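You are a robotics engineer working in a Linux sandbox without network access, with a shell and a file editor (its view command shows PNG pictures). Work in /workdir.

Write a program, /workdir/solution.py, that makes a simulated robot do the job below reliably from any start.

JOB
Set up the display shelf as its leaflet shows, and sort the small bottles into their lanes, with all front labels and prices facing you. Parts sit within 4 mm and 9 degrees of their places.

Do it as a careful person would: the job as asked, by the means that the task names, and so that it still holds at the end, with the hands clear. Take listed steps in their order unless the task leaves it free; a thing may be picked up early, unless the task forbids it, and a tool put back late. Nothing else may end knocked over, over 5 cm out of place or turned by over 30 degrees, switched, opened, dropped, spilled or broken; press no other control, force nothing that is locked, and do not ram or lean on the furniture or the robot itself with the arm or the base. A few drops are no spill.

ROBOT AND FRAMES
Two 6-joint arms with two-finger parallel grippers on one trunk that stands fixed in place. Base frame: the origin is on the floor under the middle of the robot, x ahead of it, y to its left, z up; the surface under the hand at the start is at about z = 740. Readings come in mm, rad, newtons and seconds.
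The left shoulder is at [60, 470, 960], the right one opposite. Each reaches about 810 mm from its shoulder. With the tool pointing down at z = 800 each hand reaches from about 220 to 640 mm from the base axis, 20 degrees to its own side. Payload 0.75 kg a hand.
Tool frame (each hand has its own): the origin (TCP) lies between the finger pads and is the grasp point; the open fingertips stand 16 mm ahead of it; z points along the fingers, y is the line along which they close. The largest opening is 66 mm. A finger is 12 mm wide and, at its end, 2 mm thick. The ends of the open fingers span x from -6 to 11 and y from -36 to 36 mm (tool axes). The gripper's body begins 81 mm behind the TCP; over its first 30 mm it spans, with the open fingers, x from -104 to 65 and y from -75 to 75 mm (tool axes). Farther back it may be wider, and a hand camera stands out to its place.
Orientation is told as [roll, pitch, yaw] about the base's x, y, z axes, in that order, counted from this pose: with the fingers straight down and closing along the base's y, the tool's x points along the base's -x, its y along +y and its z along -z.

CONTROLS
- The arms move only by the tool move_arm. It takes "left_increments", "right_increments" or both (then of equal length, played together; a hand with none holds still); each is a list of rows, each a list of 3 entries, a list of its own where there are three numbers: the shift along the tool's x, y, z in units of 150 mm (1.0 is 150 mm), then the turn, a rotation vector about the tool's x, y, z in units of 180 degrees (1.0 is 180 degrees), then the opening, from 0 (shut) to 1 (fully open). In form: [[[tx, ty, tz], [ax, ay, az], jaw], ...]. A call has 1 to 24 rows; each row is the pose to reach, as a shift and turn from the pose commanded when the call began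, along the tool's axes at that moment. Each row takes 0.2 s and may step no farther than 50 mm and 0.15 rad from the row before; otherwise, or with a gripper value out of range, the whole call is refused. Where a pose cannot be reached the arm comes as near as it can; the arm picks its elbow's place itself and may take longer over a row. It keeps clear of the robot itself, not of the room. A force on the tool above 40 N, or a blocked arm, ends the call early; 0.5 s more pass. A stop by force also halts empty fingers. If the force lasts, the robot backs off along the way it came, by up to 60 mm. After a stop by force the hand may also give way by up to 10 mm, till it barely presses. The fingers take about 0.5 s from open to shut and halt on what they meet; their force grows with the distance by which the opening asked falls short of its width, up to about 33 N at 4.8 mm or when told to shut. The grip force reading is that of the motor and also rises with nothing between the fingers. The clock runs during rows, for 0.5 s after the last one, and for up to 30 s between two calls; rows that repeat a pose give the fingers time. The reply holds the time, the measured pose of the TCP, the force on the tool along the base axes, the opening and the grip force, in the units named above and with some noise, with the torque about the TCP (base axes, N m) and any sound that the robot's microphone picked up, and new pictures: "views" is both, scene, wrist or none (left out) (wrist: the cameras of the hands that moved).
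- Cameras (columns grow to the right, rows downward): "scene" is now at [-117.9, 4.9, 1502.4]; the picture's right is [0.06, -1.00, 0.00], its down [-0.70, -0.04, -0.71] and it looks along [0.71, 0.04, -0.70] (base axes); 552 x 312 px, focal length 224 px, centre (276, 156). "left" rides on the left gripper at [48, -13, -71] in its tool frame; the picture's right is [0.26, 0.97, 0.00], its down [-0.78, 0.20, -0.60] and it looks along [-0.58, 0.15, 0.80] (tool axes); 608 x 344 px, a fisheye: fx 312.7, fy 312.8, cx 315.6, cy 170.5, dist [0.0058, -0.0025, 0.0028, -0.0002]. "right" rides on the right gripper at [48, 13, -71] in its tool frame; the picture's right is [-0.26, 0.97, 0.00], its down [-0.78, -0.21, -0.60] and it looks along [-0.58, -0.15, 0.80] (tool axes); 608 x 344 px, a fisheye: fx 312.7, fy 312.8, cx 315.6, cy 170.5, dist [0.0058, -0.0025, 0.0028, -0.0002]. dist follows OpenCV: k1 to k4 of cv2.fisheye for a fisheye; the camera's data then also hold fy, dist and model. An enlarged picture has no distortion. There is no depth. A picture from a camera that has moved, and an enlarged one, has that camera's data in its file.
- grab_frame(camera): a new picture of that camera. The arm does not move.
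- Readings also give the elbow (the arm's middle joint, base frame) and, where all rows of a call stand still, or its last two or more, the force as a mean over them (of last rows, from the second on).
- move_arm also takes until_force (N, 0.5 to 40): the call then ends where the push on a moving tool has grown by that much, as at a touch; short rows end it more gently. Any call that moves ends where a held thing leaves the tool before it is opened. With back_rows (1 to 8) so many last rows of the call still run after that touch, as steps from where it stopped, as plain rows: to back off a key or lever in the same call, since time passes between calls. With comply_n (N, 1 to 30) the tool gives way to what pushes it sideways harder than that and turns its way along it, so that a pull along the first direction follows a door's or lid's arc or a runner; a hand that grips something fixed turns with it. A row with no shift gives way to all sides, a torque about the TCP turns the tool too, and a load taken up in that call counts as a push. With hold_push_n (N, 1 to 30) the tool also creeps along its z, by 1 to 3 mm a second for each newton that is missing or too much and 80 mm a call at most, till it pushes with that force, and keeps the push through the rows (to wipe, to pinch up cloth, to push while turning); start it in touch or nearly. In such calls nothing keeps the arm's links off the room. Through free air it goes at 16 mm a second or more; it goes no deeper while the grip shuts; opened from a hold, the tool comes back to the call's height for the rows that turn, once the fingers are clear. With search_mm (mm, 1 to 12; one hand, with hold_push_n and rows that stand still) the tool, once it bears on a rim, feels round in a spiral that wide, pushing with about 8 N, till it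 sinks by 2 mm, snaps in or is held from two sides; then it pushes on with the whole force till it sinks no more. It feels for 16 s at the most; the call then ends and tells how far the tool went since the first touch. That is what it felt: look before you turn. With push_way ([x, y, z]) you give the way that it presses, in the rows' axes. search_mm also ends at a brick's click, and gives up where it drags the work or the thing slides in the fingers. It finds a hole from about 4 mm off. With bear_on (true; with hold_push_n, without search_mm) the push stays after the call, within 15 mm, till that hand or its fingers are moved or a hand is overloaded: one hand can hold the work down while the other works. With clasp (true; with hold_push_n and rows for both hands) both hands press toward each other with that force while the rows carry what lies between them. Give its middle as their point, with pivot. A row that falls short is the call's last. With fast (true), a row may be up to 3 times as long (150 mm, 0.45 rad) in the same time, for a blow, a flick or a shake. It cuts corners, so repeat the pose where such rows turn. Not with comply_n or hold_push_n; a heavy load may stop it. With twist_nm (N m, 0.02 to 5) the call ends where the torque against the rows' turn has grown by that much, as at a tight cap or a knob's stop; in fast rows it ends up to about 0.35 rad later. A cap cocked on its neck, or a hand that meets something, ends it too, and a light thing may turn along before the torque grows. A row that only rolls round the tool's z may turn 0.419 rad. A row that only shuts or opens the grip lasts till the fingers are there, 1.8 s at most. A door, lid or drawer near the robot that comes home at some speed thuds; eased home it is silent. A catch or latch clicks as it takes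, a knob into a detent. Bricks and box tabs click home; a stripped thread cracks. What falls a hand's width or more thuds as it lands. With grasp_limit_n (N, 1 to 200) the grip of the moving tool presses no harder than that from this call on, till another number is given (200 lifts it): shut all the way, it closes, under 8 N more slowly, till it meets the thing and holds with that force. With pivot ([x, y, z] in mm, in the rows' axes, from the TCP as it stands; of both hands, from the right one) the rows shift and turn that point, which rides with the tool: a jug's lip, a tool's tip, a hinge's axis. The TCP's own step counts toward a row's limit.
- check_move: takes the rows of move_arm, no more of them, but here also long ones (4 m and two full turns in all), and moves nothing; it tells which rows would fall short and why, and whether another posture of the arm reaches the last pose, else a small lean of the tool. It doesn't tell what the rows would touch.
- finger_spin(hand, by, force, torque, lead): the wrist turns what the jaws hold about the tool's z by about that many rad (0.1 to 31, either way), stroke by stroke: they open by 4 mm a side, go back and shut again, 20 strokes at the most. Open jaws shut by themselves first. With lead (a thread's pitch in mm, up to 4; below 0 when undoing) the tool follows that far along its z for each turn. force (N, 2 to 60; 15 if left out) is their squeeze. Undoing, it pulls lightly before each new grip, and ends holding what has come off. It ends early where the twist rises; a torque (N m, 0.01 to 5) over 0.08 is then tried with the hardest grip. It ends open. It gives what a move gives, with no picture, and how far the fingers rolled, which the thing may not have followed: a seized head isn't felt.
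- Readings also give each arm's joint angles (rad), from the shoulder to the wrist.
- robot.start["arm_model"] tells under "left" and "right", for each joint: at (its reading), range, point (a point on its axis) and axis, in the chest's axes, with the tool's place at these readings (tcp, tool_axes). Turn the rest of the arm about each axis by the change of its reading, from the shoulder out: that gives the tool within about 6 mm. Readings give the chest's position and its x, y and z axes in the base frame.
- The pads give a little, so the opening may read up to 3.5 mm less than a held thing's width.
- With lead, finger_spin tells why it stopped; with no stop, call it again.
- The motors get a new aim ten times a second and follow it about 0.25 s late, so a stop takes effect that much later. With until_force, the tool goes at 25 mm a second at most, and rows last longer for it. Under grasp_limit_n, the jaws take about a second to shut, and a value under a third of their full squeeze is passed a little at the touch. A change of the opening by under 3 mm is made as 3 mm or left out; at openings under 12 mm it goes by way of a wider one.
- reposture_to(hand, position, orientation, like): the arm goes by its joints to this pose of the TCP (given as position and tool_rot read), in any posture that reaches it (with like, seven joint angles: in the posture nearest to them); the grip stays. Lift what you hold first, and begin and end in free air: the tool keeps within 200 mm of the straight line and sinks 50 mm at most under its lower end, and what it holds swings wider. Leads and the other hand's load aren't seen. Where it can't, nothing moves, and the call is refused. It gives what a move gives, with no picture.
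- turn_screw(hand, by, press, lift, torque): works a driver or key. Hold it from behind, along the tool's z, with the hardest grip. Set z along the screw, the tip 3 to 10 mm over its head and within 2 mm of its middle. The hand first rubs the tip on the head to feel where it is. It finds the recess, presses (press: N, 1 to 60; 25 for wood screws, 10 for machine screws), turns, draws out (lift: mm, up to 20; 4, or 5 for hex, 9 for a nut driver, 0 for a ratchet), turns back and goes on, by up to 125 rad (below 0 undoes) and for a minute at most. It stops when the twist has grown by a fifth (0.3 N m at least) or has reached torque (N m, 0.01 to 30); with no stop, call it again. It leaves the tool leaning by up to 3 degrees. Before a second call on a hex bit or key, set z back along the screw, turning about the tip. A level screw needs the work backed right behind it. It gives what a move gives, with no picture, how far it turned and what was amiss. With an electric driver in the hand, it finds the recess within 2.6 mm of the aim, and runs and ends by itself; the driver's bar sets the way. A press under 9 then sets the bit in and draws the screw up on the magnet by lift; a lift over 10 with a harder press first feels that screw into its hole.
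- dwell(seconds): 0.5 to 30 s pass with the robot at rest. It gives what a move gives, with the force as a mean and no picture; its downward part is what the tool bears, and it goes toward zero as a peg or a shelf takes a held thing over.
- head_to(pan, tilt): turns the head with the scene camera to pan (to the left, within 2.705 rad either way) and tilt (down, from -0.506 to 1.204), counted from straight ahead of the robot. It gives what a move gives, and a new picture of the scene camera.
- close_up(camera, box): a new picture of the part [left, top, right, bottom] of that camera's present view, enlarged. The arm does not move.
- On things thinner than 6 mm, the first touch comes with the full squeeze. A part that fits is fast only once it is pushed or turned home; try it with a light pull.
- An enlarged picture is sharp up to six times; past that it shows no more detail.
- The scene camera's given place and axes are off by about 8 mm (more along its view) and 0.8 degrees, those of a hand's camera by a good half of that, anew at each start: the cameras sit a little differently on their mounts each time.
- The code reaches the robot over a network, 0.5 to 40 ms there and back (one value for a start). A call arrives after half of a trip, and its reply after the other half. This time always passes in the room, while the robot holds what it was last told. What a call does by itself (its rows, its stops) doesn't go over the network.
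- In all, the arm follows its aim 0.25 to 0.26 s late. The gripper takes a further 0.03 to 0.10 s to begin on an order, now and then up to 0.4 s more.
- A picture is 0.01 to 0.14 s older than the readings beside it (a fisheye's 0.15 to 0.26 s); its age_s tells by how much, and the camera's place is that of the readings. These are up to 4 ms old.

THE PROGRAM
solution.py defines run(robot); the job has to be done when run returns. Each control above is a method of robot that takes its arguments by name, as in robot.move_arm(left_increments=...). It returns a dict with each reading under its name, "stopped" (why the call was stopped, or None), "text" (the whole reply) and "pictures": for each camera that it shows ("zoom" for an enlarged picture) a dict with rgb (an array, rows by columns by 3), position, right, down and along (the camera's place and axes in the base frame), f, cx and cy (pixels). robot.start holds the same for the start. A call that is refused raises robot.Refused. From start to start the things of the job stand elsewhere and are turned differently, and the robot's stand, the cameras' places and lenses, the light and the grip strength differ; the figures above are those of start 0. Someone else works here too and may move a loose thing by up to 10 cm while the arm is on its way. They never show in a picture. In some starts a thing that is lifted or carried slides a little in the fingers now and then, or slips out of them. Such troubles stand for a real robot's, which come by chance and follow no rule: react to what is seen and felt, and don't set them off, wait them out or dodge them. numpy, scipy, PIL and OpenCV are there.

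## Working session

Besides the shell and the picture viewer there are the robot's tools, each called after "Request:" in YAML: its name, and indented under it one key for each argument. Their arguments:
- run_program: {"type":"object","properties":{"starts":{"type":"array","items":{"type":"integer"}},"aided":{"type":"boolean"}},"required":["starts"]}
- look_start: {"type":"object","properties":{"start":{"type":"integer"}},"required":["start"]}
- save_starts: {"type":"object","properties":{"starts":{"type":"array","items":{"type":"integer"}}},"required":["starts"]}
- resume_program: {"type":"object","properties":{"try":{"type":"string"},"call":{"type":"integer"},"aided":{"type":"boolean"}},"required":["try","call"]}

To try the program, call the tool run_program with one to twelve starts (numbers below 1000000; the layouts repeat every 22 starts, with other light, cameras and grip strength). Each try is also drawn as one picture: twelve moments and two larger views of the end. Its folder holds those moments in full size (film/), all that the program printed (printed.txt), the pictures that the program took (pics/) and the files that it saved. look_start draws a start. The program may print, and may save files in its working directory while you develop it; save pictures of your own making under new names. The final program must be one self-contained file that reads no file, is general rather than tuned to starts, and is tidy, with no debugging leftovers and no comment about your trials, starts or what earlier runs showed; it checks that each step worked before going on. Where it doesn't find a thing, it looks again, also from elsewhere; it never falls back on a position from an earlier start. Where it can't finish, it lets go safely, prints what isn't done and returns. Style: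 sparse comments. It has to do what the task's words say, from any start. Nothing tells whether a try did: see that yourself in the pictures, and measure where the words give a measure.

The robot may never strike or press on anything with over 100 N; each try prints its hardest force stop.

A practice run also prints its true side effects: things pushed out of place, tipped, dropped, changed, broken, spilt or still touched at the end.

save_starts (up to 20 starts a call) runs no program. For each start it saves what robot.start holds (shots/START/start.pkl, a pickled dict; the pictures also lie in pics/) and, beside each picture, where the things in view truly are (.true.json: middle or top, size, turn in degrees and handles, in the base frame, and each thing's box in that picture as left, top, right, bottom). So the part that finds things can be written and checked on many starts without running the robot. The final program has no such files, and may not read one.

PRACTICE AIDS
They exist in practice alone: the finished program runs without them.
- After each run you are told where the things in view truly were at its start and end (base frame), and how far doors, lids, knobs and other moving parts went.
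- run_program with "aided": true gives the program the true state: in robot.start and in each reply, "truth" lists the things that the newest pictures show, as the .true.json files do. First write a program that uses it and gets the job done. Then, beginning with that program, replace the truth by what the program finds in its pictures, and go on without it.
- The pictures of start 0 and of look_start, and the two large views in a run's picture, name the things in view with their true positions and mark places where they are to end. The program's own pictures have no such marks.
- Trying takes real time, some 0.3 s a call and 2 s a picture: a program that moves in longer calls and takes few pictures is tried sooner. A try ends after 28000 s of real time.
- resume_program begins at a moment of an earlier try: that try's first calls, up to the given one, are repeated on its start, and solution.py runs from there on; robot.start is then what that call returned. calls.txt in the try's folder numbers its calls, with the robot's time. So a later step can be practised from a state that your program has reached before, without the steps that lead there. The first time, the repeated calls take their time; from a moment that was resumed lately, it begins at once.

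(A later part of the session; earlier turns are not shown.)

```bash
cd /workdir; cat src/g_job.py
```

```text
# ---------------------------------------------------------------- handling

SLIDE, CREEP = spread(1, 0.1, 7, 0.1, 3, 0.2), spread(0.3, 0.1, 0.7, 0.12, 0.5, 0.15)
LENGTHWISE = [(pose(y=y), 0.001 * abs(y)) for y in range(-25, 26, 5)]


def grip_axes(part):
    """A frame between the pads, in a held part's axes: y is across the pads and z is the way that it would slide."""
    down = -part.parent.T[2, :3]
    return inv(part.local) @ pose(*PADS) @ about("y", np.arctan2(down[0], down[2]))


def barely_held(part):
    return apply(inv(part.local), PADS)[2] > (part.shape.high[2] - 1 if part.kind.flat else part.kind.cap[2] + 9)


def wander(part):
    """How a part may be off when it is left alone: a plate within its slot's plane, a bottle on its floor."""
    if part.fallen:
        return spread(4, 3, 3, 1.5, 6, 3) if part.kind.flat else spread(3, 3, 3, 1.5, 1.5, 3)
    if part.kind.flat:
        return spread(2, 6, 4, 2, 12, 0.8) if part.crooked else spread(0.3, 2, 2, 1.5, 0.7, 0.2)
    return spread(2, 2, 0.3, 0.5, 0.5, 3)


def holding_at(part, seat, offset):
    """The hand's pose that has a held part at an offset from its seat.

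    A plate's free end keeps off the slot's end. A bottle is aimed short, as the arm gives outward on setting it down.
    """
    hold = inv(part.local)
    if part.kind.flat:
        return seat.at(offset) @ pose(y=np.clip(hold[1, 3] / 130, -0.8, 0.8)) @ hold
    return pose(*0.7 * unit((part.parent.base.T - seat.T)[:2, 3])) @ seat.at(offset) @ hold


def sits(part, seat, distance, degrees):
    middle = pose(z=part.shape.high[2] / 2)
    off, angle = apart(part.T @ middle, seat.T @ middle)
    return off < distance and angle < degrees * DEG


def pinched(kind, local):
    """A part's pose in the hand, once the fingers have centred it and squared it to their pads."""
    if kind.flat:
        across = local[:3, 2 if by_edges(kind, inv(local)) else 0]
        pivot = PADS - across * np.dot(PADS - apply(local, kind.shape.corners.mean(0)), across)
        turn = np.cross(across, (0, np.sign(across[1]), 0))
    else:
        pivot, turn = apply(local, kind.cap), np.cross(local[:3, 2], local[:3, 2] * (1, 0, 1))
    return pose(*pivot * (1, 0, 1), turn=turn) @ pose(*-pivot) @ local


def hover(part, hand):
    """The hand's pose lifted till its fingertips are clear of a part; it draws back from a plate that is not upright."""
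    way = -hand[:3, 2] if part.kind.flat and (part.fallen or part.held) else np.eye(3)[2]
    tips = (apply(hand, finger_shape(0).edges[:, 0]) @ way).min()
    return pose(*way * np.clip((apply(part.T, part.shape.skin) @ way).max() + 14 - tips, 25, 70)) @ hand


class Handler:
    """Moves the hands, and picks up and puts down parts."""

    def __init__(self, site):
        self.site, self.arms, self.resting = site, site.arms, set()

    def clear_view(self):
        for arm in self.arms:
            here = arm.hand.T[:2, 3]
            arm.go(pose(*here - 80 * unit(here - arm.shoulder[:2, 3]), 1080) @ DOWN, free=False)
            arm.go(arm.rest, free=False)
            arm.anchor()
            self.resting.add(arm)

    def travel(self, arm, goal, margins=(18, 10, 4)):
        """Moves a hand to a pose. The other arm gets out of the way, unless it holds something."""
        other, = (other for other in self.arms if other is not arm)
        if goal is not arm.rest:
            if not other.held:
                self.rest(other)
            self.resting.discard(arm)
        relief = Relief(self.site.things(arm.held), [(other.hand.shape, other.hand.T), *other.bodies()] * bool(other.held))
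        points = laden(arm.held.kind, inv(arm.held.local)) if arm.held else arm.hand.shape.skin
        for margin in margins:
            path = find_path(arm, arm.hand.T, goal, points, relief, margin)
            if path:
                for waypoint in legs(arm, path + [goal]):
                    arm.go(waypoint, 1.0 if margin > 15 else 0.5)
                return
        raise Trouble(f"the {arm.side} hand has no free way")

    def rest(self, *arms):
        for arm in arms:
            if arm not in self.resting:
                self.travel(arm, arm.rest)
                arm.anchor()
                self.resting.add(arm)

    def calibrate(self, arm):
        """Looks at the fingers and the shelf from several postures, which shows the arm's and its camera's errors."""
        site, side = self.site, np.sign(arm.shoulder[1, 3])
        views = [(-70, 110, 190, 0, -5), (-10, 170, 160, -70, 0), (-60, 40, 150, 25, 0), (-70, 120, 110, -40, 25),
                 (-40, 130, 130, -20, -15), (-90, 150, 170, -30, 10), (-50, 90, 210, 10, 0)]
        seen = 0
        for x, y, z, spin, tilt in views:
            goal = site.fixtures["shelf"].T @ pose(x, side * y, z) @ about("z", side * spin * DEG)
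            goal = goal @ about("y", -tilt * DEG) @ DOWN
            for _ in range(8):
                if arm.solve(goal[None])[1][0] < 0.12:
                    away = unit(goal[:3, 3] - arm.shoulder[:3, 3])
                    goal[:3, :3] = pose(turn=np.cross(away, (0, 0, 0.12)))[:3, :3] @ goal[:3, :3]
                    goal[:2, 3] -= 12 * away[:2]
            margin = 25 if seen else 45
            goals = raised(goal, range(0, 100, 10))
            free = Relief(site.things()).admits(arm, goals, arm.hand.shape.skin, margin)
            if not free.any():
                continue
            self.travel(arm, goals[free.argmax()], (margin, margin - 8))
            shot = site.hand_shot(arm)
            fingers = fit(shot, [arm.hand], lambda: [(arm.hand.shape, arm.hand.T)], 0.5) or 0
            seen += (site.fit(shot, site.landmarks(), 0.6) or 0) >= 0.6 and fingers >= 0.5
            if seen == 4:
                return
        if seen < 2:
            raise Trouble(f"the {arm.side} hand's camera does not find the shelf")

    def settle(self, arm, goal, points, tolerance, tries=5):
        """Corrects the hand till these points of it are where the goal has them; height counts less."""
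        for _ in range(tries):
            off = norm((apply(goal, points) - apply(arm.hand.T, points)) * (1, 1, 0.45), axis=-1).max()
            if off < tolerance and apart(goal, arm.hand.T)[1] < 1.5 * DEG:
                break
            arm.go(goal, 0.35)

    def misses(self, arm, part, *leeway):
        """Looks at a part with the head's and the hand's camera; tells whether it is missing where it should show."""
        shots = [self.site.scene_shot(part), self.site.hand_look(arm)]
        return self.site.spot(shots[::-1] if part.fallen else shots, part, *leeway) is False

    def advance(self, hop):
        if hop.end is not None and hop.part.held:
            self.hand_over(hop.arm, hop.part, hop.grasp, hop.end)
        elif hop.end is not None:
            self.drag(hop.arm, hop.part, hop.grasp, hop.end @ inv(hop.part.T))
        elif hop.arm.held is None:
            self.pick(hop.arm, hop.part, hop.grasp, hop.hold)
        elif hangs_over(hop.part, hop.seat) or self.carry(hop.arm, hop.seat):
            self.put(hop.arm, hop.seat)

    def reach(self, arm, part, grasp, opening):
        """Puts the open fingers round a part, unless a closer look calls for a new plan."""
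        planned, arm.opening = part.T @ grasp, opening
        arm.picks.append(planned)
        self.travel(arm, hover(part, planned))
        part.loosen(wander(part) if part.fallen else spread(0.5, 0.5, 0.1, 0.1, 0.1, 0.3))
        if self.misses(arm, part, wander(part) if part.fallen or part.crooked else spread(3, 3, 0.1, 0.1, 0.1, 4)):
            self.site.forget(part)
            raise Trouble(f"the {part.name} is not where it was")
        distance, angle = apart(part.T @ grasp, planned)
        if distance > (4 if part.fallen else 8) or angle > 10 * DEG:
            return False
        self.settle(arm, hover(part, part.T @ grasp), (0, 0, 10), 3.0)
        self.settle(arm, part.T @ grasp, (0, 0, 10), 1.5, 2 if part.fallen else 5)
        return True

    def drag(self, arm, part, grasp, move):
        opening = 12 if part.kind.flat else FULL_OPENING
        if self.reach(arm, part, grasp, opening):
            start = pose(z=-7) @ part.T @ grasp if part.kind.flat else arm.hand.T
            try:
                if part.kind.flat:
                    arm.go(start, 0.15, free=False)
                else:
                    arm.grip(30, 15)
                arm.go(move @ start, 0.2, free=False)
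            finally:
                part.reset(arm.hand.T @ inv(grasp), wander(part))
                arm.grip(opening)
            arm.go(hover(part, arm.hand.T), 0.2, free=False)

    def hand_over(self, taker, part, grasp, offer):
        giver, = (arm for arm in self.arms if arm is not taker)
        self.travel(giver, offer @ inv(part.local))
        self.look_at_held(giver)
        if self.grab(taker, part, grasp):
            giver.held = None
            self.back_off(giver, part)
            self.rest(giver)
            self.look_at_held(taker)

    def grab(self, arm, part, grasp):
        """Closes the fingers on a part, unless a closer look calls for a new plan."""
        kind = part.kind
        if not self.reach(arm, part, grasp, approach_opening(kind, grasp)):
            return False
        try:
            if by_edges(kind, grasp):
                arm.go(pose(z=-4) @ part.T @ grasp, 0.15, free=False)
            if not arm.squeeze(width_in(kind, grasp)):
                raise Trouble(f"the fingers missed the {part.name}")
        except Trouble:
            self.back_off(arm, part)
            self.site.forget(part)
            raise
        arm.held, part.origin, part.crooked = part, self.site.seat_under(part), False
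        part.reset(pinched(kind, inv(arm.hand.T) @ part.T), np.zeros(6), arm.hand)
        part.loosen(spread(1, 0.6, 1, 0.7, 1.5, 0.4 if kind.flat else 1.5), inv(part.local))
        return True

    def pick(self, arm, part, grasp, hold):
        fallen = part.fallen
        if not self.grab(arm, part, grasp):
            return
        if hold is not None:
            self.swing_up(arm, hold)
        arm.go(pose(z=30) @ arm.hand.T, 0.25, free=False)
        self.look_at_held(arm)
        if barely_held(part) and not (fallen and part.kind.flat):
            self.put(arm, part.origin)

    def swing_up(self, arm, hold):
        """Raises a fallen bottle in a grip so light that it turns upright between the pads."""
        part = arm.held
        poses, grasps = swing(part.T, inv(part.local), hold)
        part.origin = Seat(None, pose(z=self.site.floor_at(part.T) - part.T[2, 3]) @ upright(part.T),
                           TABLE_APPROACH, BOTTLE_PLAY)
        forces = [3, 5, 8]
        arm.squeeze(part.kind.thickness, forces.pop())
        for T, grasp in zip(poses[1:], grasps[1:]):
            arm.go(T @ grasp, 0.3, free=False)
            self.find_swung(arm)
            while forces and lean_of(part.T) > lean_of(T) + 14 * DEG:
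                arm.squeeze(part.kind.thickness, forces.pop())
                self.find_swung(arm)
        arm.squeeze(part.kind.thickness)

    def find_swung(self, arm):
        """Finds how far a held part has turned between the pads, or a plate has slid along them."""
        site, part = self.site, arm.held
        shots, axes = [site.scene_shot(part, border=40), site.hand_look(arm)], grip_axes(part)
        part.loosen(SLIDE if part.kind.flat else spread(1, 0.1, 2, 1, 7, 2), axes)
        turns = [(axes @ about("y", angle) @ inv(axes), 0.15 * abs(angle)) for angle in np.arange(-45, 46, 15) * DEG]
        site.best_move(shots, part, turns + (LENGTHWISE if part.kind.flat else []))

    def look_at_held(self, arm):
        part = arm.held
        part.loosen(CREEP * (1 if part.kind.flat else 2), grip_axes(part))
        if arm.width < arm.opening + 0.8 or self.misses(arm, part, SLIDE, grip_axes(part), 0.3):
            raise Trouble(f"the {part.name} is not seen in the fingers")

    def carry(self, arm, seat):
        """Brings a held part over a seat; tells whether it stayed as it was in the fingers."""
        part, held = arm.held, arm.held.local
        for margin in (18, 12, 8):
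            path = carry_path(arm, part.kind, arm.hand.T, inv(held), seat, Relief(self.site.things(part)), margin)
            for waypoint in legs(arm, path or []):
                arm.go(waypoint, 0.7 if margin > 10 else 0.4)
                self.look_at_held(arm)
                if apart(held, part.local)[0] > 6 or apart(held, part.local)[1] > 8 * DEG:
                    return False
            if path:
                return True
        raise Trouble(f"there is no free way for the {part.name}")

    def put(self, arm, seat):
        """Lines a held part up and lowers it. A plate that does not go in is tried a little to each side."""
        part = arm.held
        allowed = np.array((3.5, 7, 3.5) if part.kind.flat else (1.8, 1.8, 4.5) if seat.holder else (9, 9, 4.5))
        way_in = seat.approach[1:][-2 if hangs_over(part, seat) else 0:]
        nudges = [(0, 0), (0, 1.5), (0, -1.5), (-2, 0), (2, 0), (0, 3), (0, -3)] if part.kind.flat else 5 * [(0, 0)]
        for attempt, nudge in enumerate(nudges):
            shift = np.abs(seat.local[:3, :2]) @ nudge
            for offset in seat.approach[-2:] if attempt else way_in:
                self.line_up(arm, seat, shift + offset, 2.0)
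                self.look_at_held(arm)
                self.line_up(arm, seat, shift + offset, 1.0 if offset is seat.approach[-1] else 2.0)
            slack = min(attempt, 4) * np.array((0.4, 0.4, 0.7 if part.kind.flat else 0.4))
            if (self.lower(arm, seat, shift) < allowed + slack).all():
                return self.release(arm, seat)
            arm.go(pose(z=seat.approach[-2][2] - foot_error(part, seat)[:, 2].min()) @ arm.hand.T, 0.25, free=False)
            part.loosen(spread(0.7, 0.1, 2, 0.3, 2.5, 0.2), grip_axes(part))
            self.look_at_held(arm)
        raise Trouble(f"the {part.name} does not go into its place")

    def line_up(self, arm, seat, offset, tolerance):
        part = arm.held
        self.settle(arm, holding_at(part, seat, offset), apply(part.local, foot_of(part)), tolerance, 7)

    def lower(self, arm, seat, shift):
        """Lowers a held part in stages till it holds the hand back; gives how far it then is off its seat."""
        part, left, aim = arm.held, seat.approach[-1][2], 0
        for _ in range(7):
            aim = max(left - 12, aim - 4 if aim < 0 else -4)
            goal = holding_at(part, seat, shift + (0, 0, aim))
            arm.go(goal, 0.15, free=False)
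            lag = (arm.hand.T - goal)[2, 3]
            if aim > 10:
                self.look_at_held(arm)
            left = foot_error(part, seat)[:, 2].mean()
            if lag > 10.5 or (lag > 3 and left < (2 if part.kind.flat else 4.5)):
                break
        self.look_at_held(arm)
        error = foot_error(part, seat)
        return np.r_[np.abs(error[:, :2]).max(0), max(left, *error[:, 2])]

    def release(self, arm, seat):
        part, arm.held = arm.held, None
        base = np.eye(4) if seat.holder is None else seat.holder.T
        part.reset(inv(base) @ part.T, spread(1.5, 1.5, 1.5, 2, 2, 2), seat.holder)
        part.pin(seat.holder, seat.local, seat.play)
        if seat.holder is self.site.fixtures["shelf"]:
            self.site.shelved.add(part.kind)
        arm.go(arm.hand.T, free=False)
        self.back_off(arm, part)
        if self.misses(arm, part, wander(part)):
            self.site.parts.remove(part)
            raise Trouble(f"the {part.name} did not stay where it was put")

    def back_off(self, arm, part):
        above = part.shape.skin[part.shape.skin[:, 2] > apply(inv(part.T) @ arm.hand.T, PADS)[2]]
        width = 2 * np.abs(apply(inv(arm.hand.T) @ part.T, above)[:, 1]).max(initial=arm.width / 2)
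        arm.grip(np.clip(width + (8 if part.kind.flat else 14), approach_opening(part.kind), FULL_OPENING))
        arm.go(hover(part, arm.hand.T), 0.35)

    def let_go(self, arm):
        part, arm.held = arm.held, None
        part.reset(part.T, UPRIGHT)
        self.back_off(arm, part)


def legs(arm, path):
    return [waypoint for last, waypoint in zip([arm.hand.T] + path, path) if not np.allclose(last, waypoint, atol=1e-3)]


# ---------------------------------------------------------------- the job

def both_ways(kind, seats):
    return [seat.turned(angle) for seat in seats for angle in (0, np.pi)[:1 + kind.reversible]]


@dataclass(eq=False)
class Step:
    kind: Kind
    seat: Seat
    place: str
    part: Part = None

    @property
    def stage(self):
        return "bottles" if not self.kind.flat else "tickets" if self.kind in TICKETS else self.kind.name

    def met_by(self, part, distance, degrees):
        seats = both_ways(self.kind, [self.seat])
        return not part.crooked and any(sits(part, seat, distance, degrees) for seat in seats)

    def blocked_by(self, part):
        """Whether a bottle stands in the lane in front of this step's place, or one of another kind on it."""
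        if self.kind.flat or part.kind.flat or part.held:
            return False
        (x, y), (depth, lane) = (inv(self.seat.holder.T) @ part.T)[:2, 3], self.seat.local[:2, 3]
        return 0 < x < depth + (-30 if part.kind is self.kind else 30) and abs(y - lane) < LANE / 2


class Job:
    def __init__(self, robot):
        self.site = Site(robot)
        self.arms, self.handler, self.steps, self.dropped = self.site.arms, Handler(self.site), [], set()

    def run(self):
        self.handler.clear_view()
        complete = self.site.search(self.site.overview())
        if "shelf" not in self.site.fixtures or self.site.order is None:
            complete = self.look_around()
        if "shelf" not in self.site.fixtures or self.site.order is None:
            raise Trouble("the shelf or its leaflet is not to be found")
        for arm in self.arms:
            self.handler.calibrate(arm)
        if not complete:
            self.look_around()
        self.steps = self.leaflet_steps()
        for _ in range(2 * len(self.steps)):
            if self.pending():
                step = self.pending()[0]
                self.do(step)
                if all(other.stage != step.stage for other in self.pending()):
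                    self.review()

    def pending(self):
        return [step for step in self.steps if not step.part]

    def leaflet_steps(self):
        """Within each of the leaflet's steps the place farthest from the stock comes first."""
        site, shelf = self.site, self.site.fixtures["shelf"]
        dividers = [Step(DIVIDER, site.slots(DIVIDER)[lane], f"right of lane {lane + 1}") for lane in range(3)]
        guard = [Step(GUARD, site.slots(GUARD)[0], "in its slot")]
        tickets, bottles = [], []
        for lane, k in enumerate(site.order):
            tickets.append(Step(TICKETS[k], site.slots(TICKETS[k])[lane], f"at lane {lane + 1}"))
            for x, row in zip(BOTTLE_XS, ("back", "middle", "front")):
                seat = Seat(shelf, pose(x, LANES[lane], DECK) @ pose(*BOTTLES[k].origin), LANE_APPROACH, BOTTLE_PLAY)
                bottles.append(Step(BOTTLES[k], seat, f"in the {row} of lane {lane + 1}"))
        for group, name in ((dividers, "divider stand"), (tickets, "ticket stand")):
            group.sort(key=lambda step: -apart(step.seat.T, site.fixtures.get(name, shelf).T)[0])
        return dividers + guard + tickets + bottles

    def relays(self, part):
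        """Free seats where a part can be set down for a new grip: slots for plates, bare table for bottles."""
        site = self.site
        if part.kind.flat:
            aim = self.pending()[0].seat
            seats = site.slots(part.kind) + site.slots(GUARD)[:part.kind is DIVIDER]
            seats = [seat for seat in seats if site.is_free(seat.T, part) and apart(seat.T, aim.T)[0] > 15]
            return both_ways(part.kind, seats)
        places = np.array([pose(*place) for place in site.bare]).reshape(-1, 4, 4)
        places = places[Relief(site.things(part)).clears(places, np.array([(0, 0, 61)]), 60)]
        chosen = {norm(places[:, :2, 3] - (290, y), axis=1).argmin() for y in (-160, 0, 160) if len(places)}
        places = [places[k] @ turn for k in chosen for turn in turns_on(0, range(0, 360, 30))]
        places += [part.origin.T] if part.held else []
        return [Seat(None, place, TABLE_APPROACH, BOTTLE_PLAY) for place in places]

    def plan(self, part, goals=None, without=None):
        """The next hop toward the goals or, without goals, onto any relay seat."""
        relays, relief, eye = self.relays(part), Relief(self.site.things(part, without)), self.site.camera.T[:3, 3]
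        if part.fallen and not part.kind.flat:
            return cheapest([plan_raising(self.arms, part, relief, eye), plan_dragging(self.arms, part, relief)])
        if goals is None:
            goals, relays = relays, []
        if not goals:
            return None
        seats = [(seat, 0) for seat in goals] + [(seat, 4) for seat in relays]
        if part.held and by_edges(part.kind, inv(part.local)):
            return plan_handover(self.arms, self.carrier(), part, inv(part.local), seats, relief, eye)
        hop = plan_hop(self.arms, part, goals, relays, relief, eye) if lean_of(part.T) < 70 * DEG or part.held else None
        if part.fallen and not hop:
            return (plan_lifting(self.arms, part, seats, relief, eye)
                    or plan_sliding(self.arms, part, self.site.floor_at(part.T), relief))
        return hop

    def choose(self, step, parts):
        """The next hop. Bottles in front of the place are taken out first, and so are neighbours that hem a part in."""
        arm, goals = self.carrier(), both_ways(step.kind, [step.seat])
        ahead = list(filter(step.blocked_by, self.site.parts))
        if arm:
            if ahead or arm.held.kind is not step.kind or not self.site.is_free(step.seat.T, arm.held):
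                goals = [seat for seat in self.relays(arm.held) if apart(seat.T, arm.held.origin.T)[0] > 60]
            return self.plan(arm.held, goals)
        if ahead:
            parts, goals = [max(ahead, key=lambda part: apart(part.T, step.seat.T)[0])], None
        parts = [part for part in parts if part.fallen or step.met_by(part, 30, 360)] or parts
        hop = cheapest(self.plan(part, goals) for part in parts)
        if hop:
            return hop
        pairs = [(part, other) for part in parts for other in self.loose() if 0 < apart(part.T, other.T)[0] < 180]
        pairs = [(part, other) for part, other in pairs if self.plan(part, goals, other)] or pairs
        return cheapest(self.plan(other) for _, other in pairs)

    def loose(self):
        return [part for part in self.site.parts if all(part is not step.part for step in self.steps)]

    def carrier(self):
        return next((arm for arm in self.arms if arm.held), None)

    def do(self, step):
        """Works on a step through its troubles, unless an earlier step turns out to be undone.

        After every second trouble the part is gripped anew.
        """
        for arm in self.arms:
            arm.picks.clear()
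        for attempt in range(8):
            try:
                if attempt:
                    self.recover()
                if step is not self.pending()[0]:
                    return
                if attempt % 2 == 0:
                    self.set_aside()
                return self.bring(step)
            except Trouble as trouble:
                print(f"Trouble: {trouble}.")
        raise Trouble(f"the {step.kind.name} does not get {step.place}")

    def bring(self, step):
        """Plans and makes one move after another till a part sits in the step's place."""
        for moves in range(16):
            allowed = 3.5 if step.kind.flat else min(1.9 + 0.07 * moves, 2.8)
            parts = [] if self.carrier() else [part for part in self.loose() if part.kind is step.kind]
            step.part = next((part for part in parts if step.met_by(part, allowed, 6)), None)
            if step.part:
                return
            hop = self.choose(step, parts)
            if not hop:
                break
            for other in self.steps:
                if other.part is hop.part:
                    other.part = None
            self.handler.advance(hop)
        raise Trouble(f"no {step.kind.name} can be brought {step.place}")

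    def set_aside(self):
        """Puts what a hand holds on a relay seat."""
        for _ in range(4):
            hop = self.carrier() and self.plan(self.carrier().held)
            if hop:
                self.handler.advance(hop)

    def recover(self):
        """Feels whether a held part is still there; with empty hands, checks everything."""
        arm = self.carrier()
        if arm:
            part = arm.held
            if arm.squeeze(width_in(part.kind, inv(part.local))):
                return self.handler.find_swung(arm)
            self.dropped.add(part.kind)
            try:
                self.handler.let_go(arm)
                self.handler.rest(arm)
            finally:
                self.lose(part)
        self.review()
        for kind in filter(self.site.lacks, self.dropped):
            raise Trouble(f"the {kind.name} slipped out and is not to be found")

    def lose(self, part):
        """A bottle that has slipped out is searched for anew; a plate is first looked for on the slot under it."""
        if not part.kind.flat:
            return self.site.parts.remove(part)
        seat, part.crooked = self.site.seat_under(part), True
        part.reset(seat.local @ pose(z=4), wander(part), seat.holder)

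    def review(self):
        """Checks every part with the arms out of the way, and searches for those that are gone."""
        site = self.site
        self.handler.rest(*self.arms)
        waiting = list(site.parts)
        while waiting:
            group = [part for part in waiting if apart(part.T, waiting[0].T)[0] < 220]
            shot = site.scene_shot(*group)
            for part in group:
                waiting.remove(part)
                if part.crooked:
                    site.best_move([shot], part, LENGTHWISE)
                if part.fallen or site.spot([shot], part, wander(part)) is False:
                    site.parts.remove(part)
        for step in self.steps:
            if step.part not in site.parts or not step.met_by(step.part, 5 if step.kind.flat else 3, 7.5):
                step.part = None
        if any(map(site.lacks, STOCK)):
            self.look_around()

    def look_around(self):
        """Searches with the head's camera, and then with the hands' cameras from above."""
        site = self.site
        self.handler.rest(*self.arms)
        if site.search(site.overview(), bool(self.steps)):
            return True
        for arm, (x, y, spin) in itertools.product(self.arms, ((480, 420, 0), (440, 200, -40), (280, 300, 0))):
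            side = np.sign(arm.shoulder[1, 3])
            self.handler.travel(arm, pose(x, side * y, 1040) @ about("z", side * spin * DEG) @ about("y", 0.1) @ DOWN)
            if site.search(site.hand_look(arm), bool(self.steps)):
                return True
        return False

    def leave(self):
        """Sets down what a hand still holds, as low as it can, and clears the hands."""
        for arm in self.arms:
            if arm.held:
                part = arm.held
                lower = raised(arm.hand.T, range(0, -300, -3))
                points = np.vstack([arm.hand.shape.skin, apply(part.local, part.shape.skin)])
                free = Relief(self.site.things(part)).admits(arm, lower, points, 0)
                arm.go(lower[max(free.argmin() - 1, 0)], 0.3, free=False)
                self.handler.let_go(arm)
        self.handler.rest(*self.arms)


def run(robot):
    job = Job(robot)
    for stage in (job.run, job.set_aside, job.leave):
        try:
            stage()
        except (Trouble, robot.Refused, np.linalg.LinAlgError) as trouble:
            print(f"Stopped: {trouble}.")
    undone = [f"the {step.kind.name} {step.place}" for step in job.pending()] if job.steps else ["the whole job"]
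    print(f"Not done: {', '.join(undone)}." if undone else "The display is set up.")
```

```bash
cd /workdir; cat src/e_plan.py; cat src/c_wide.py
```

```text
# ---------------------------------------------------------------- planning

@dataclass(eq=False)
class Seat:
    """Where a part can stand: in a holder, or on the table. Its approach is a list of offsets, far to near."""
    holder: Frame
    local: np.ndarray
    approach: list
    play: np.ndarray

    @property
    def T(self):
        return self.at((0, 0, 0))

    def at(self, offset):
        return (np.eye(4) if self.holder is None else self.holder.T) @ pose(*offset) @ self.local

    def turned(self, angle):
        return Seat(self.holder, self.local @ about("z", angle), self.approach, self.play)


def foot_of(part):
    half = part.shape.high[1] if part.kind.flat else 0
    return np.array([(0, half, 0), (0, -half, 0)])


def foot_error(part, seat):
    """How far the ends of a part's foot are from their places, in the seat's axes."""
    return apply(inv(seat.T) @ part.T, foot_of(part)) - foot_of(part)


def hangs_over(part, seat):
    return np.abs(foot_error(part, seat)[:, :2]).max() < 8 and apart(part.T, seat.T)[1] < 12 * DEG


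class Relief:
    """The height of what stands on the table, for telling where a hand can be."""
    CELL, CORNER, SIZE = 2, np.array([100, -760]), np.array([420, 820])

    def __init__(self, things, bodies=()):
        bodies = [(thing.shape, thing.T) for thing in things] + list(bodies)
        points = np.vstack([apply(T, shape.skin) for shape, T in bodies] + [[0, 0, 0]])
        heights = np.full(self.SIZE, TABLE_Z, np.float32)
        np.maximum.at(heights, self.cells(points.T), np.float32(points[:, 2]))
        self.grown = {0: cv2.morphologyEx(heights, cv2.MORPH_CLOSE, np.ones((5, 5)))}

    def cells(self, points):
        return tuple(((points[k] - self.CORNER[k]) / self.CELL).astype(int).clip(0, self.SIZE[k] - 1) for k in (0, 1))

    def under(self, cloud, margin):
        """For each point of a cloud, given as x, y and z, whether all things stay that far from it."""
        if margin not in self.grown:
            disc = cv2.getStructuringElement(cv2.MORPH_ELLIPSE, 2 * [margin // self.CELL * 2 + 1])
            self.grown[margin] = cv2.dilate(self.grown[0], disc) + margin
        return cloud[2] > self.grown[margin][self.cells(cloud)]

    def clears(self, poses, points, margin):
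        """For each pose, whether the points that it carries keep the margin."""
        cloud = np.float32(poses[:, :3, :3]) @ np.float32(points.T) + np.float32(poses[:, :3, 3:])
        return self.under(cloud.transpose(1, 0, 2), margin).all(1)

    def admits(self, arm, poses, points, margin):
        """The same for a hand with its forearm, where the arm can take the pose at all."""
        q, room = arm.solve(poses)
        free = (room > 0) & self.clears(poses, points, margin)
        free[free] = self.clears(poses[free], PALM.skin, margin)
        if free.any():
            fore = poses @ pose(z=-TOOL)
            fore[:, :3, :3] = swung(arm.chain.sense * q[:, 0], q[:, 1] + q[:, 2])
            free[free] = self.clears(fore[free] @ pose(z=-FOREARM), LINK.skin, margin)
        return free


def raised(T, heights):
    return np.array([pose(z=height) @ T for height in heights])


def roadmap(arm, start, goal, level):
    """Poses to pass by: round the start, and scattered along the way, toward the robot and above."""
    rng, ends = np.random.default_rng(2), arm.solve(np.array([start, goal]))[0]
    vias = [pose(*shift) @ start for shift in itertools.product((0, -30, -170), range(-110, 111, 22), (20, 50))]
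    for share in rng.uniform(-0.1, 1.1, 120).clip(0, 1):
        via = arm.chain.forward(ends[0] + share * (ends[1] - ends[0]))[2]
        if level:
            via = about("z", yaw_of(via @ inv(goal))) @ goal
        via[:3, 3] = start[:3, 3] + share * (goal - start)[:3, 3] + rng.uniform((-240, -90, 10), (30, 90, 220))
        vias.append(via)
    return vias


def find_path(arm, start, goal, points, relief, margin, level=False):
    """Straight moves from above the start to above the goal, by a best-first search that checks its edges late."""
    heights, back = np.arange(0, 226, 15), 0.35 * unit((arm.shoulder - start)[:2, 3])
    slanted = [pose(*back * height, height) @ start for height in heights[2:7]]
    nodes = np.vstack([raised(start, heights), raised(goal, heights), roadmap(arm, start, goal, level), slanted])
    rise, drop = np.full((2, len(nodes)), np.inf)
    rise[:len(heights)] = drop[len(heights):2 * len(heights)] = heights + 60 * (heights > 0)
    if arm.held:
        rise[-len(slanted):] = heights[2:7] + 800
    usable = relief.admits(arm, nodes, points, margin)
    nodes, rise, drop = nodes[usable], rise[usable], drop[usable]
    if np.isinf(rise.min(initial=np.inf) + drop.min(initial=np.inf)):
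        return None
    q, (distance, angle) = arm.solve(nodes)[0], apart(nodes[:, None], nodes)
    length = distance + 130 * angle
    costs = np.where((np.abs(q[:, None] - q).max(2) < 3.6) & (angle < 3), length + 120, np.inf)
    ahead = np.minimum((length + 120 + drop).min(1), drop)
    edges, reached = np.where(np.eye(len(nodes)), rise + ahead, np.inf), {}
    for _ in range(1500):
        last, node = np.unravel_index(edges.argmin(), edges.shape)
        spent, edges[last, node] = edges[last, node] - ahead[node], np.inf
        if np.isinf(spent):
            break
        poses = between(nodes[last], nodes[node], np.linspace(0, 1, int(length[last, node] / 12) + 3))
        if (relief.admits(arm, poses[2::5], points, margin).all() and relief.admits(arm, poses, points, margin).all()
                and np.abs(np.diff(arm.solve(poses)[0], axis=0)).max() < 0.3):
            reached[node] = reached.get(last, []) + [nodes[node]]
            if np.isfinite(drop[node]):
                return reached[node]
            halfway, room = arm.solve(between(nodes[node], nodes, np.full(len(nodes), 0.5)))
            smooth = (room > 0) & (np.abs(halfway - (q + q[node]) / 2).max(1) < 1.2)
            edges[node] = np.where(smooth, spent + costs[node] + ahead, np.inf)
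            edges[:, list(reached)] = np.inf
    return None


def by_edges(kind, grasp):
    """Whether the fingers close on a plate's top and bottom edges rather than on its faces."""
    return kind.flat and abs(grasp[2, 1]) > 0.7


def width_in(kind, grasp):
    return kind.shape.high[2] if by_edges(kind, grasp) else kind.thickness


def approach_opening(kind, grasp=np.eye(4)):
    if by_edges(kind, grasp):
        return min(kind.shape.high[2] + 12, FULL_OPENING)
    return kind.thickness + (11 + 2 * round(abs(grasp[0, 3])) if kind.flat else 24)


def reach_costs(arm, leeway, T, grasps, heights):
    """What each grasp costs at a pose, by the room that it leaves the joints there and on the way up."""
    room = np.array([arm.solve(lifted @ grasps)[1] for lifted in raised(T, heights)])
    least = room[:2].min(0) + leeway
    return np.where(least > 0.02, 0.1 / np.maximum(least, 0.02), np.inf) + 0.3 * (room < 0).sum(0)


def repeat_costs(arm, hands):
    """A grasp costs more each time that it has been tried."""
    gaps = [apart(hands, earlier) for earlier in arm.picks]
    return sum(0.6 * ((distance < 30) & (angle < 25 * DEG)) for distance, angle in gaps)


def grasp_cost(arm, kind, T, grasp, relief, eye, held=False):
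    """The extra cost of a tight spot and of hiding the part from an eye; infinite if the hand would touch."""
    opening = approach_opening(kind, grasp)
    closing = finger_shape(opening if kind.flat else kind.thickness + 8)
    own = kind.shape.distance(apply(grasp, np.vstack([PALM.skin, closing.skin]))).min()
    poses, fingers = raised(T @ grasp, (0, 20)), finger_shape(opening).skin
    for margin, cost in ((14, 0), (8, 0.4), (4, 1), (2, 2.5), (0, 5))[:5 if held else 4 * (own > 1.2)]:
        if relief.admits(arm, poses, fingers, margin).all():
            corners = apply(T, kind.shape.corners)
            sights = corners + unit(eye - corners) * np.arange(20, 330, 15)[:, None, None]
            hidden = PALM.distance(apply(inv(poses[0]), sights).reshape(-1, 3)).reshape(-1, 8).min(0) < 0
            return cost + 1.6 * hidden.mean()
    shut = finger_shape(kind.thickness).skin
    return 12 if held and relief.admits(arm, pose(z=4) @ poses, shut, 0).all() else np.inf


def laden(kind, hold):
    """Points of the fingers and of the part in them."""
    return np.vstack([finger_shape(width_in(kind, hold)).skin, apply(inv(hold), kind.shape.skin)])


def carry_path(arm, kind, start, hold, seat, relief, margin):
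    return find_path(arm, start, seat.at(seat.approach[0]) @ hold, laden(kind, hold), relief, margin, level=True)


@dataclass
class Hop:
    """One hand's move with a part: a carry to a seat, a lift off the table, or a bottle's raising into a hold.

    The end is the part's pose after a drag, or the one in which the other hand holds it out.
    """
    part: Frame
    arm: Arm
    grasp: np.ndarray
    cost: float
    seat: Seat = None
    hold: np.ndarray = None
    end: np.ndarray = None


def swing(T, grasp, hold):
    """The stages of a fallen bottle on its way up round its foot: its poses, and the hand's on it."""
    shares = np.linspace(0, 1, 5)
    return between(T, pose(z=10) @ upright(T), shares), between(grasp, hold, shares)


def plan_raising(arms, part, relief, eye):
    """The cheapest grasp of a fallen bottle's cap that closes about level, so that it can turn between the pads."""
    kind, hops = part.kind, []
    for arm, spin, tilt, depth in itertools.product(arms, range(0, 360, 15), range(-135, 136, 15), (1, -3)):
        grasp, *holds = cap_grasps(kind.cap, itertools.product([spin], (tilt, -35, -20, 0, 20, 35, 50))) @ pose(z=depth)
        _, slant, down, _ = (part.T @ grasp)[2]
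        if abs(slant) > 0.6 or down > -0.55:
            continue
        cost = grasp_cost(arm, kind, part.T, grasp, relief, eye) + repeat_costs(arm, part.T @ grasp)
        for hold in holds if np.isfinite(cost) else []:
            hands = np.matmul(*swing(part.T, grasp, hold))
            q, room = arm.solve(np.vstack([raised(hands[0], [60]), hands, raised(hands[-1], [30])]))
            if (room.min() > 0.02 and np.abs(np.diff(q, axis=0)).max() < 0.8
                    and relief.admits(arm, hands[1:], finger_shape(kind.thickness).skin, 4).all()):
                strain = 0.1 / room.min() + 6 * slant ** 2 + 2 * apart(grasp, hold)[1] - depth / 3
                hops.append(Hop(part, arm, grasp, cost + strain, hold=hold))
    return cheapest(hops)


def plan_dragging(arms, part, relief):
    """The shortest pull by its body that brings a fallen bottle's cap into the open."""
    skin, fingers, hops = part.shape.skin, finger_shape(FULL_OPENING).skin, []
    exposed = skin[relief.under(apply(pose(z=6) @ part.T, skin).T, 2)]
    moves = np.array([pose(x, y) @ about("z", angle * DEG) for angle in range(-60, 61, 20)
                      for x, y in itertools.product(range(-100, 101, 20), repeat=2) if x or y])
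    lengths = np.dot((0.01, 1), apart(moves, np.eye(4)))
    for arm, height, turn in itertools.product(arms, (20, 45, 70), (0, np.pi)):
        heading = about("z", np.arctan2(part.T[1, 2], part.T[0, 2]) + turn)
        hand = pose(*apply(part.T, (0, 0, height)) + (0, 0, 7)) @ heading @ DOWN
        grasp = inv(part.T) @ hand
        ends = hand @ moves @ inv(grasp)
        roomy = relief.clears(pose(z=60) @ ends, part.kind.cap[None], 70) & relief.clears(pose(z=14) @ ends, skin, 8)
        for k in sorted(np.flatnonzero(roomy), key=lengths.item)[:40]:
            way = np.vstack([between(hand, hand @ moves[k], np.linspace(0, 1, 7)), raised(hand, [50])])
            if (relief.admits(arm, way, fingers, 6).all() and np.ptp(arm.solve(way)[0], axis=0).max() < 1.6
                    and relief.clears(pose(z=6) @ way @ inv(grasp), exposed, 0).all()):
                cost = 6 + lengths[k] + repeat_costs(arm, hand) + abs(height - 45) / 50
                hops.append(Hop(part, arm, grasp, cost, end=ends[k]))
                break
    return cheapest(hops)


def upper_face(part):
    """A frame amid a lying plate's upper face, in the plate's axes: y is its length and z points out of it."""
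    return pose(z=part.shape.high[2] / 2) @ about("y", np.copysign(np.pi / 2, part.T[2, 0])) @ pose(z=2)


def edge_grasp(part, share=0.0, tilt=0, spin=90):
    """A grasp with the fingertips beside a lying plate's top and bottom edges, at a share of its half length."""
    spot = upper_face(part) @ pose(0, share * part.shape.high[1], abs(tilt) / 12 - 3.5)
    return spot @ about("x", tilt * DEG) @ about("z", spin * DEG) @ DOWN @ pose(*-TIPS)


def plan_lifting(arms, part, seats, relief, eye):
    """The cheapest grasp of a lying plate's edges from which the other hand can take it over."""
    options = np.array(list(itertools.product((-0.6, -0.3, 0, 0.3, 0.6), range(-24, 25, 12), (-90, 90))))
    grasps, hops = np.array([edge_grasp(part, *option) for option in options]), []
    hands, widths = part.T @ grasps, (width_in(part.kind, grasps[0]), approach_opening(part.kind, grasps[0]))
    fingers = np.vstack([finger_shape(width).skin for width in widths])
    for arm in arms:
        free = np.array([relief.admits(arm, pose(z=margin + 2) @ hands, fingers, margin) for margin in (2, 4, 8, 14)])
        costs = np.where(free[0], 4 - free.sum(0) + np.abs(options) @ (1, 0.05, 0), np.inf)
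        costs += reach_costs(arm, 0, part.T, grasps, (0, 30)) + repeat_costs(arm, hands)
        for k in np.argsort(costs)[:min(8, np.isfinite(costs).sum())]:
            onward = plan_handover(arms, arm, part, grasps[k], seats, relief, eye)
            hops.append(onward and Hop(part, arm, grasps[k], costs[k] + onward.cost))
    return cheapest(hops)


def plan_sliding(arms, part, floor, relief):
    """The shortest pull under the fingertips that brings a lying plate to where its edges can be gripped."""
    skin, face, hops = part.shape.skin, part.T @ upper_face(part), []
    level = pose(z=floor + 4 - face[2, 3]) @ upright(face) @ inv(upper_face(part))
    shifts = sorted(itertools.product(range(-120, 121, 8), repeat=2), key=norm)
    moves = np.array([pose(*shift) for shift in shifts if norm(shift) > 12])
    exposed = skin[relief.under(apply(pose(z=3) @ part.T, skin).T, 0)]
    for arm, spin in itertools.product(arms, (-90, 90)):
        grasp = edge_grasp(part, spin=spin)
        hand = upright(face) @ about("z", spin * DEG) @ DOWN @ pose(*-TIPS)
        roomy = relief.admits(arm, pose(z=10) @ moves @ level @ grasp, finger_shape(FULL_OPENING).skin, 8)
        for move in moves[roomy & relief.clears(pose(z=5) @ moves @ level, skin, 4)][:150]:
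            way = between(np.eye(4), move, np.linspace(0, 1, 16))
            if (relief.admits(arm, pose(z=4) @ way @ hand, finger_shape(0).skin, 4).all()
                    and relief.clears(pose(z=3) @ way @ part.T, exposed, 0).all()):
                cost = 6 + norm(move[:3, 3]) / 100 + repeat_costs(arm, hand)
                hops.append(Hop(part, arm, inv(part.T) @ hand, cost, end=move @ part.T))
                break
    return cheapest(hops)


def offers(arm):
    """Poses of a hand above the table's front, pointing down and toward the other arm."""
    side = np.sign(arm.shoulder[1, 3])
    choices = itertools.product((0, 100), (-60, -30, 0, 30), (15, 35, 55), range(0, 360, 30))
    return np.array([pose(340, side * y, 930) @ about("z", -side * heading * DEG) @ about("x", -side * tilt * DEG)
                     @ about("z", spin * DEG) @ DOWN for y, heading, tilt, spin in choices])


def plan_handover(arms, giver, part, grip, seats, relief, eye):
    """Where a plate that is gripped by its edges is held out, and how the other hand takes it for one of the seats."""
    kind, (taker,), hops = part.kind, (arm for arm in arms if arm is not giver), []
    hands = offers(giver)
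    hands = hands[relief.admits(giver, hands, laden(kind, grip), 18)]
    ends, ease = hands @ inv(grip), giver.solve(hands)[1]
    square = (kind.grasps == kind.holds).all((1, 2))
    holds = kind.holds[square]
    costs = np.array([reach_costs(taker, 0, seat.T, holds, (0, seat.approach[0][2])) + kind.costs[square] + toll
                      for seat, toll in seats])
    for k in np.argsort(costs.min(0))[:60 * bool(len(ends))]:
        taking = apply(inv(grip) @ holds[k], np.vstack([finger_shape(20).skin, PALM.skin]))
        gap = min(shape.distance(taking).min() for shape in (finger_shape(FULL_OPENING), PALM))
        room = np.min([ease] + [taker.solve(ends @ holds[k] @ pose(z=-back))[1] for back in (0, 70)], 0)
        room[(ends @ holds[k])[:, 2, 2] > -0.3] = 0
        if gap > 8 and room.max() > 0.05:
            cost = costs[:, k].min() + grasp_cost(taker, kind, seats[costs[:, k].argmin()][0].T, holds[k], relief, eye)
            hops.append(Hop(part, taker, holds[k], cost + 0.1 / room.max() + 20 / gap, end=ends[room.argmax()]))
    return cheapest(hops)


def cheapest(hops):
    return min((hop for hop in hops if hop and hop.cost < np.inf), key=lambda hop: hop.cost, default=None)


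def plan_hop(arms, part, goals, relays, relief, eye):
    """The first hop of the cheapest way to one of the goals, with up to two changes of grip on relay seats.

    A table holds the cost of each grasp of each arm at each place; an entry is checked once a best way uses it.
    """
    kind, seats, held = part.kind, [None] + goals + relays, [arm.held is part for arm in arms]
    present = [inv(part.local) if any(held) else kind.holds[0]]
    grasps, holds = np.vstack([kind.grasps, present]), np.vstack([kind.holds, present])
    places = [(part.T, grasps, (0, 30) if kind.flat else (0, 48))]
    places += [(seat.T, holds, (0, seat.approach[0][2])) for seat in seats[1:]]
    leeway = np.r_[0 * kind.costs, 0.02]
    costs = np.r_[kind.costs / 2, 0] + [[reach_costs(arm, leeway, *place) for arm in arms] for place in places]
    for side, arm in enumerate(arms):
        costs[0, side] += repeat_costs(arm, part.T @ grasps)
    if any(held):
        costs[0] = np.inf
    costs[0, :, -1] = np.where(held, 0, np.inf)
    costs, anew = costs.reshape(len(places), -1), np.tile(np.r_[0 * kind.costs, np.inf], len(arms))
    detours = np.array([apart(T, part.T)[0] + apart(T, goals[0].T)[0] for T, _, _ in places]) / 500
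    checked, tried = np.isinf(costs) | (costs == 0), 0
    while tried < 25:
        holding, stages = [costs[0]], []
        for _ in range(3):
            stages.append((holding[-1] + costs).min(1) + detours + 4)
            holding.append((stages[-1][:, None] + costs)[1 + len(goals):].min(0, initial=np.inf) + anew)
        totals = np.array(stages)[:, 1:1 + len(goals)]
        if np.isinf(totals.min()):
            break
        last, place = np.add(np.unravel_index(totals.argmin(), totals.shape), (0, 1))
        used = []
        for stage in range(last, -1, -1):
            choice = (holding[stage] + costs[place]).argmin()
            used.append((place, choice))
            place = stage and (stages[stage - 1] + costs[:, choice])[1 + len(goals):].argmin() + 1 + len(goals)
            used.append((place, choice))
        place, choice = next((pair for pair in used[::-1] if not checked[pair]), used[-2])
        side, k = divmod(choice, len(grasps))
        T, poses, _ = places[place]
        if not checked[place, choice]:
            same = choice - k + np.flatnonzero((poses == poses[k]).all((1, 2)))
            costs[place, same] += grasp_cost(arms[side], kind, T, poses[k], relief, eye, anew[choice] > 0)
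            checked[place, same] = True
        elif (hangs_over(part, seats[place]) or
              carry_path(arms[side], kind, part.T @ grasps[k], holds[k], seats[place], relief, 8 if any(held) else 12)):
            return Hop(part, arms[side], grasps[k], totals.min(), seats[place])
        elif any(held):
            costs[place, choice], tried = np.inf, tried + 1
        else:
            costs[0, np.tile(apart(grasps, grasps[k])[1] < 20 * DEG, len(arms))] += 0.4
            costs[0, choice], tried = np.inf, tried + 1
    return None


# ---------------------------------------------------------------- finding things anywhere on the table

def likeness(rgb, colour, leeway=1.0):
    wanted = log_colour(np.asarray(colour, np.float32))
    miss = log_colour(rgb) - wanted
    tint = miss.std(-1) / (0.045 + 0.3 * wanted.std(-1))
    return np.exp(-0.5 * (tint ** 2 + (miss.mean(-1) / 0.4) ** 2) / leeway ** 2)


def balanced(rgb):
    """The picture as it would be with the table in its usual colour."""
    sample, gain = rgb[::4, ::4].reshape(-1, 3), np.ones(3)
    for leeway in (0.6, 0.5, 0.4, 0.4, 0.4):
        gain = WOOD / np.average(sample + 1, axis=0, weights=likeness(sample * gain, WOOD, leeway) + 1e-9)
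    return (rgb * gain.clip(0.55, 1.8)).astype(np.float32)


def detect(shot, shape, rests, most):
    """Places on the table where the picture has the edges of a shape in one of its resting poses, best first."""
    eye, stress = shot.camera.T, np.float32(np.eye(3) - 0.2)
    ray = eye[:3, :3] @ np.r_[(shot.size / 2 - shot.centre) / shot.f, 1]
    middle = (eye[:3, 3] + ray * (TABLE_Z - eye[2, 3]) / min(ray[2], -0.3)).clip((350, -250, 0), (520, 370, 0))
    grid = np.mgrid[160:860:5, -650:800:5, 0:1].reshape(3, -1).T
    grid = grid[shot.inside(shot.pixels(apply(inv(eye), grid + (0, 0, TABLE_Z))))]
    width = 3 * shot.f / norm(eye[:3, 3] - middle - (0, 0, TABLE_Z))
    tone, found = cv2.GaussianBlur(log_colour(shot.rgb) @ stress, (0, 0), width / 2), []
    for rest in rests:
        body = [(shape, pose(*middle) @ rest)]
        outline = Outline(shot, body, body, gap=2.0, most=200)
        if len(outline.points) < 14 or not len(grid):
            continue
        change, places = np.float32(outline.expected(width, slice(None))[0] @ stress), grid
        change /= norm(change, axis=1, keepdims=True) + 0.1
        for count, kept in ((14, 6000), (45, 500), (200, 100)):
            pixels = shot.pixels(outline.points[:count, None] + (places - middle) @ eye[:3, :3]).astype(np.float32)
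            side = np.float32(outline.normals[:count, None] * width)
            step = shot.colours(pixels + side, tone) - shot.colours(pixels - side, tone)
            strength = np.sqrt(step ** 2 @ np.ones(3, np.float32) + 0.02)
            scores = ((step @ change[:count, :, None])[..., 0] / strength).mean(0)
            order = np.argsort(-scores)[:kept]
            places = places[order]
        found += [(score, pose(*place) @ rest) for score, place in zip(scores[order], places)]
    chosen = []
    for score, T in sorted(found, key=lambda entry: -entry[0]):
        if len(chosen) < most and all(norm(T[:2, 3] - other[:2, 3]) > 25 for _, other in chosen):
            chosen.append((score, T))
    return chosen
```

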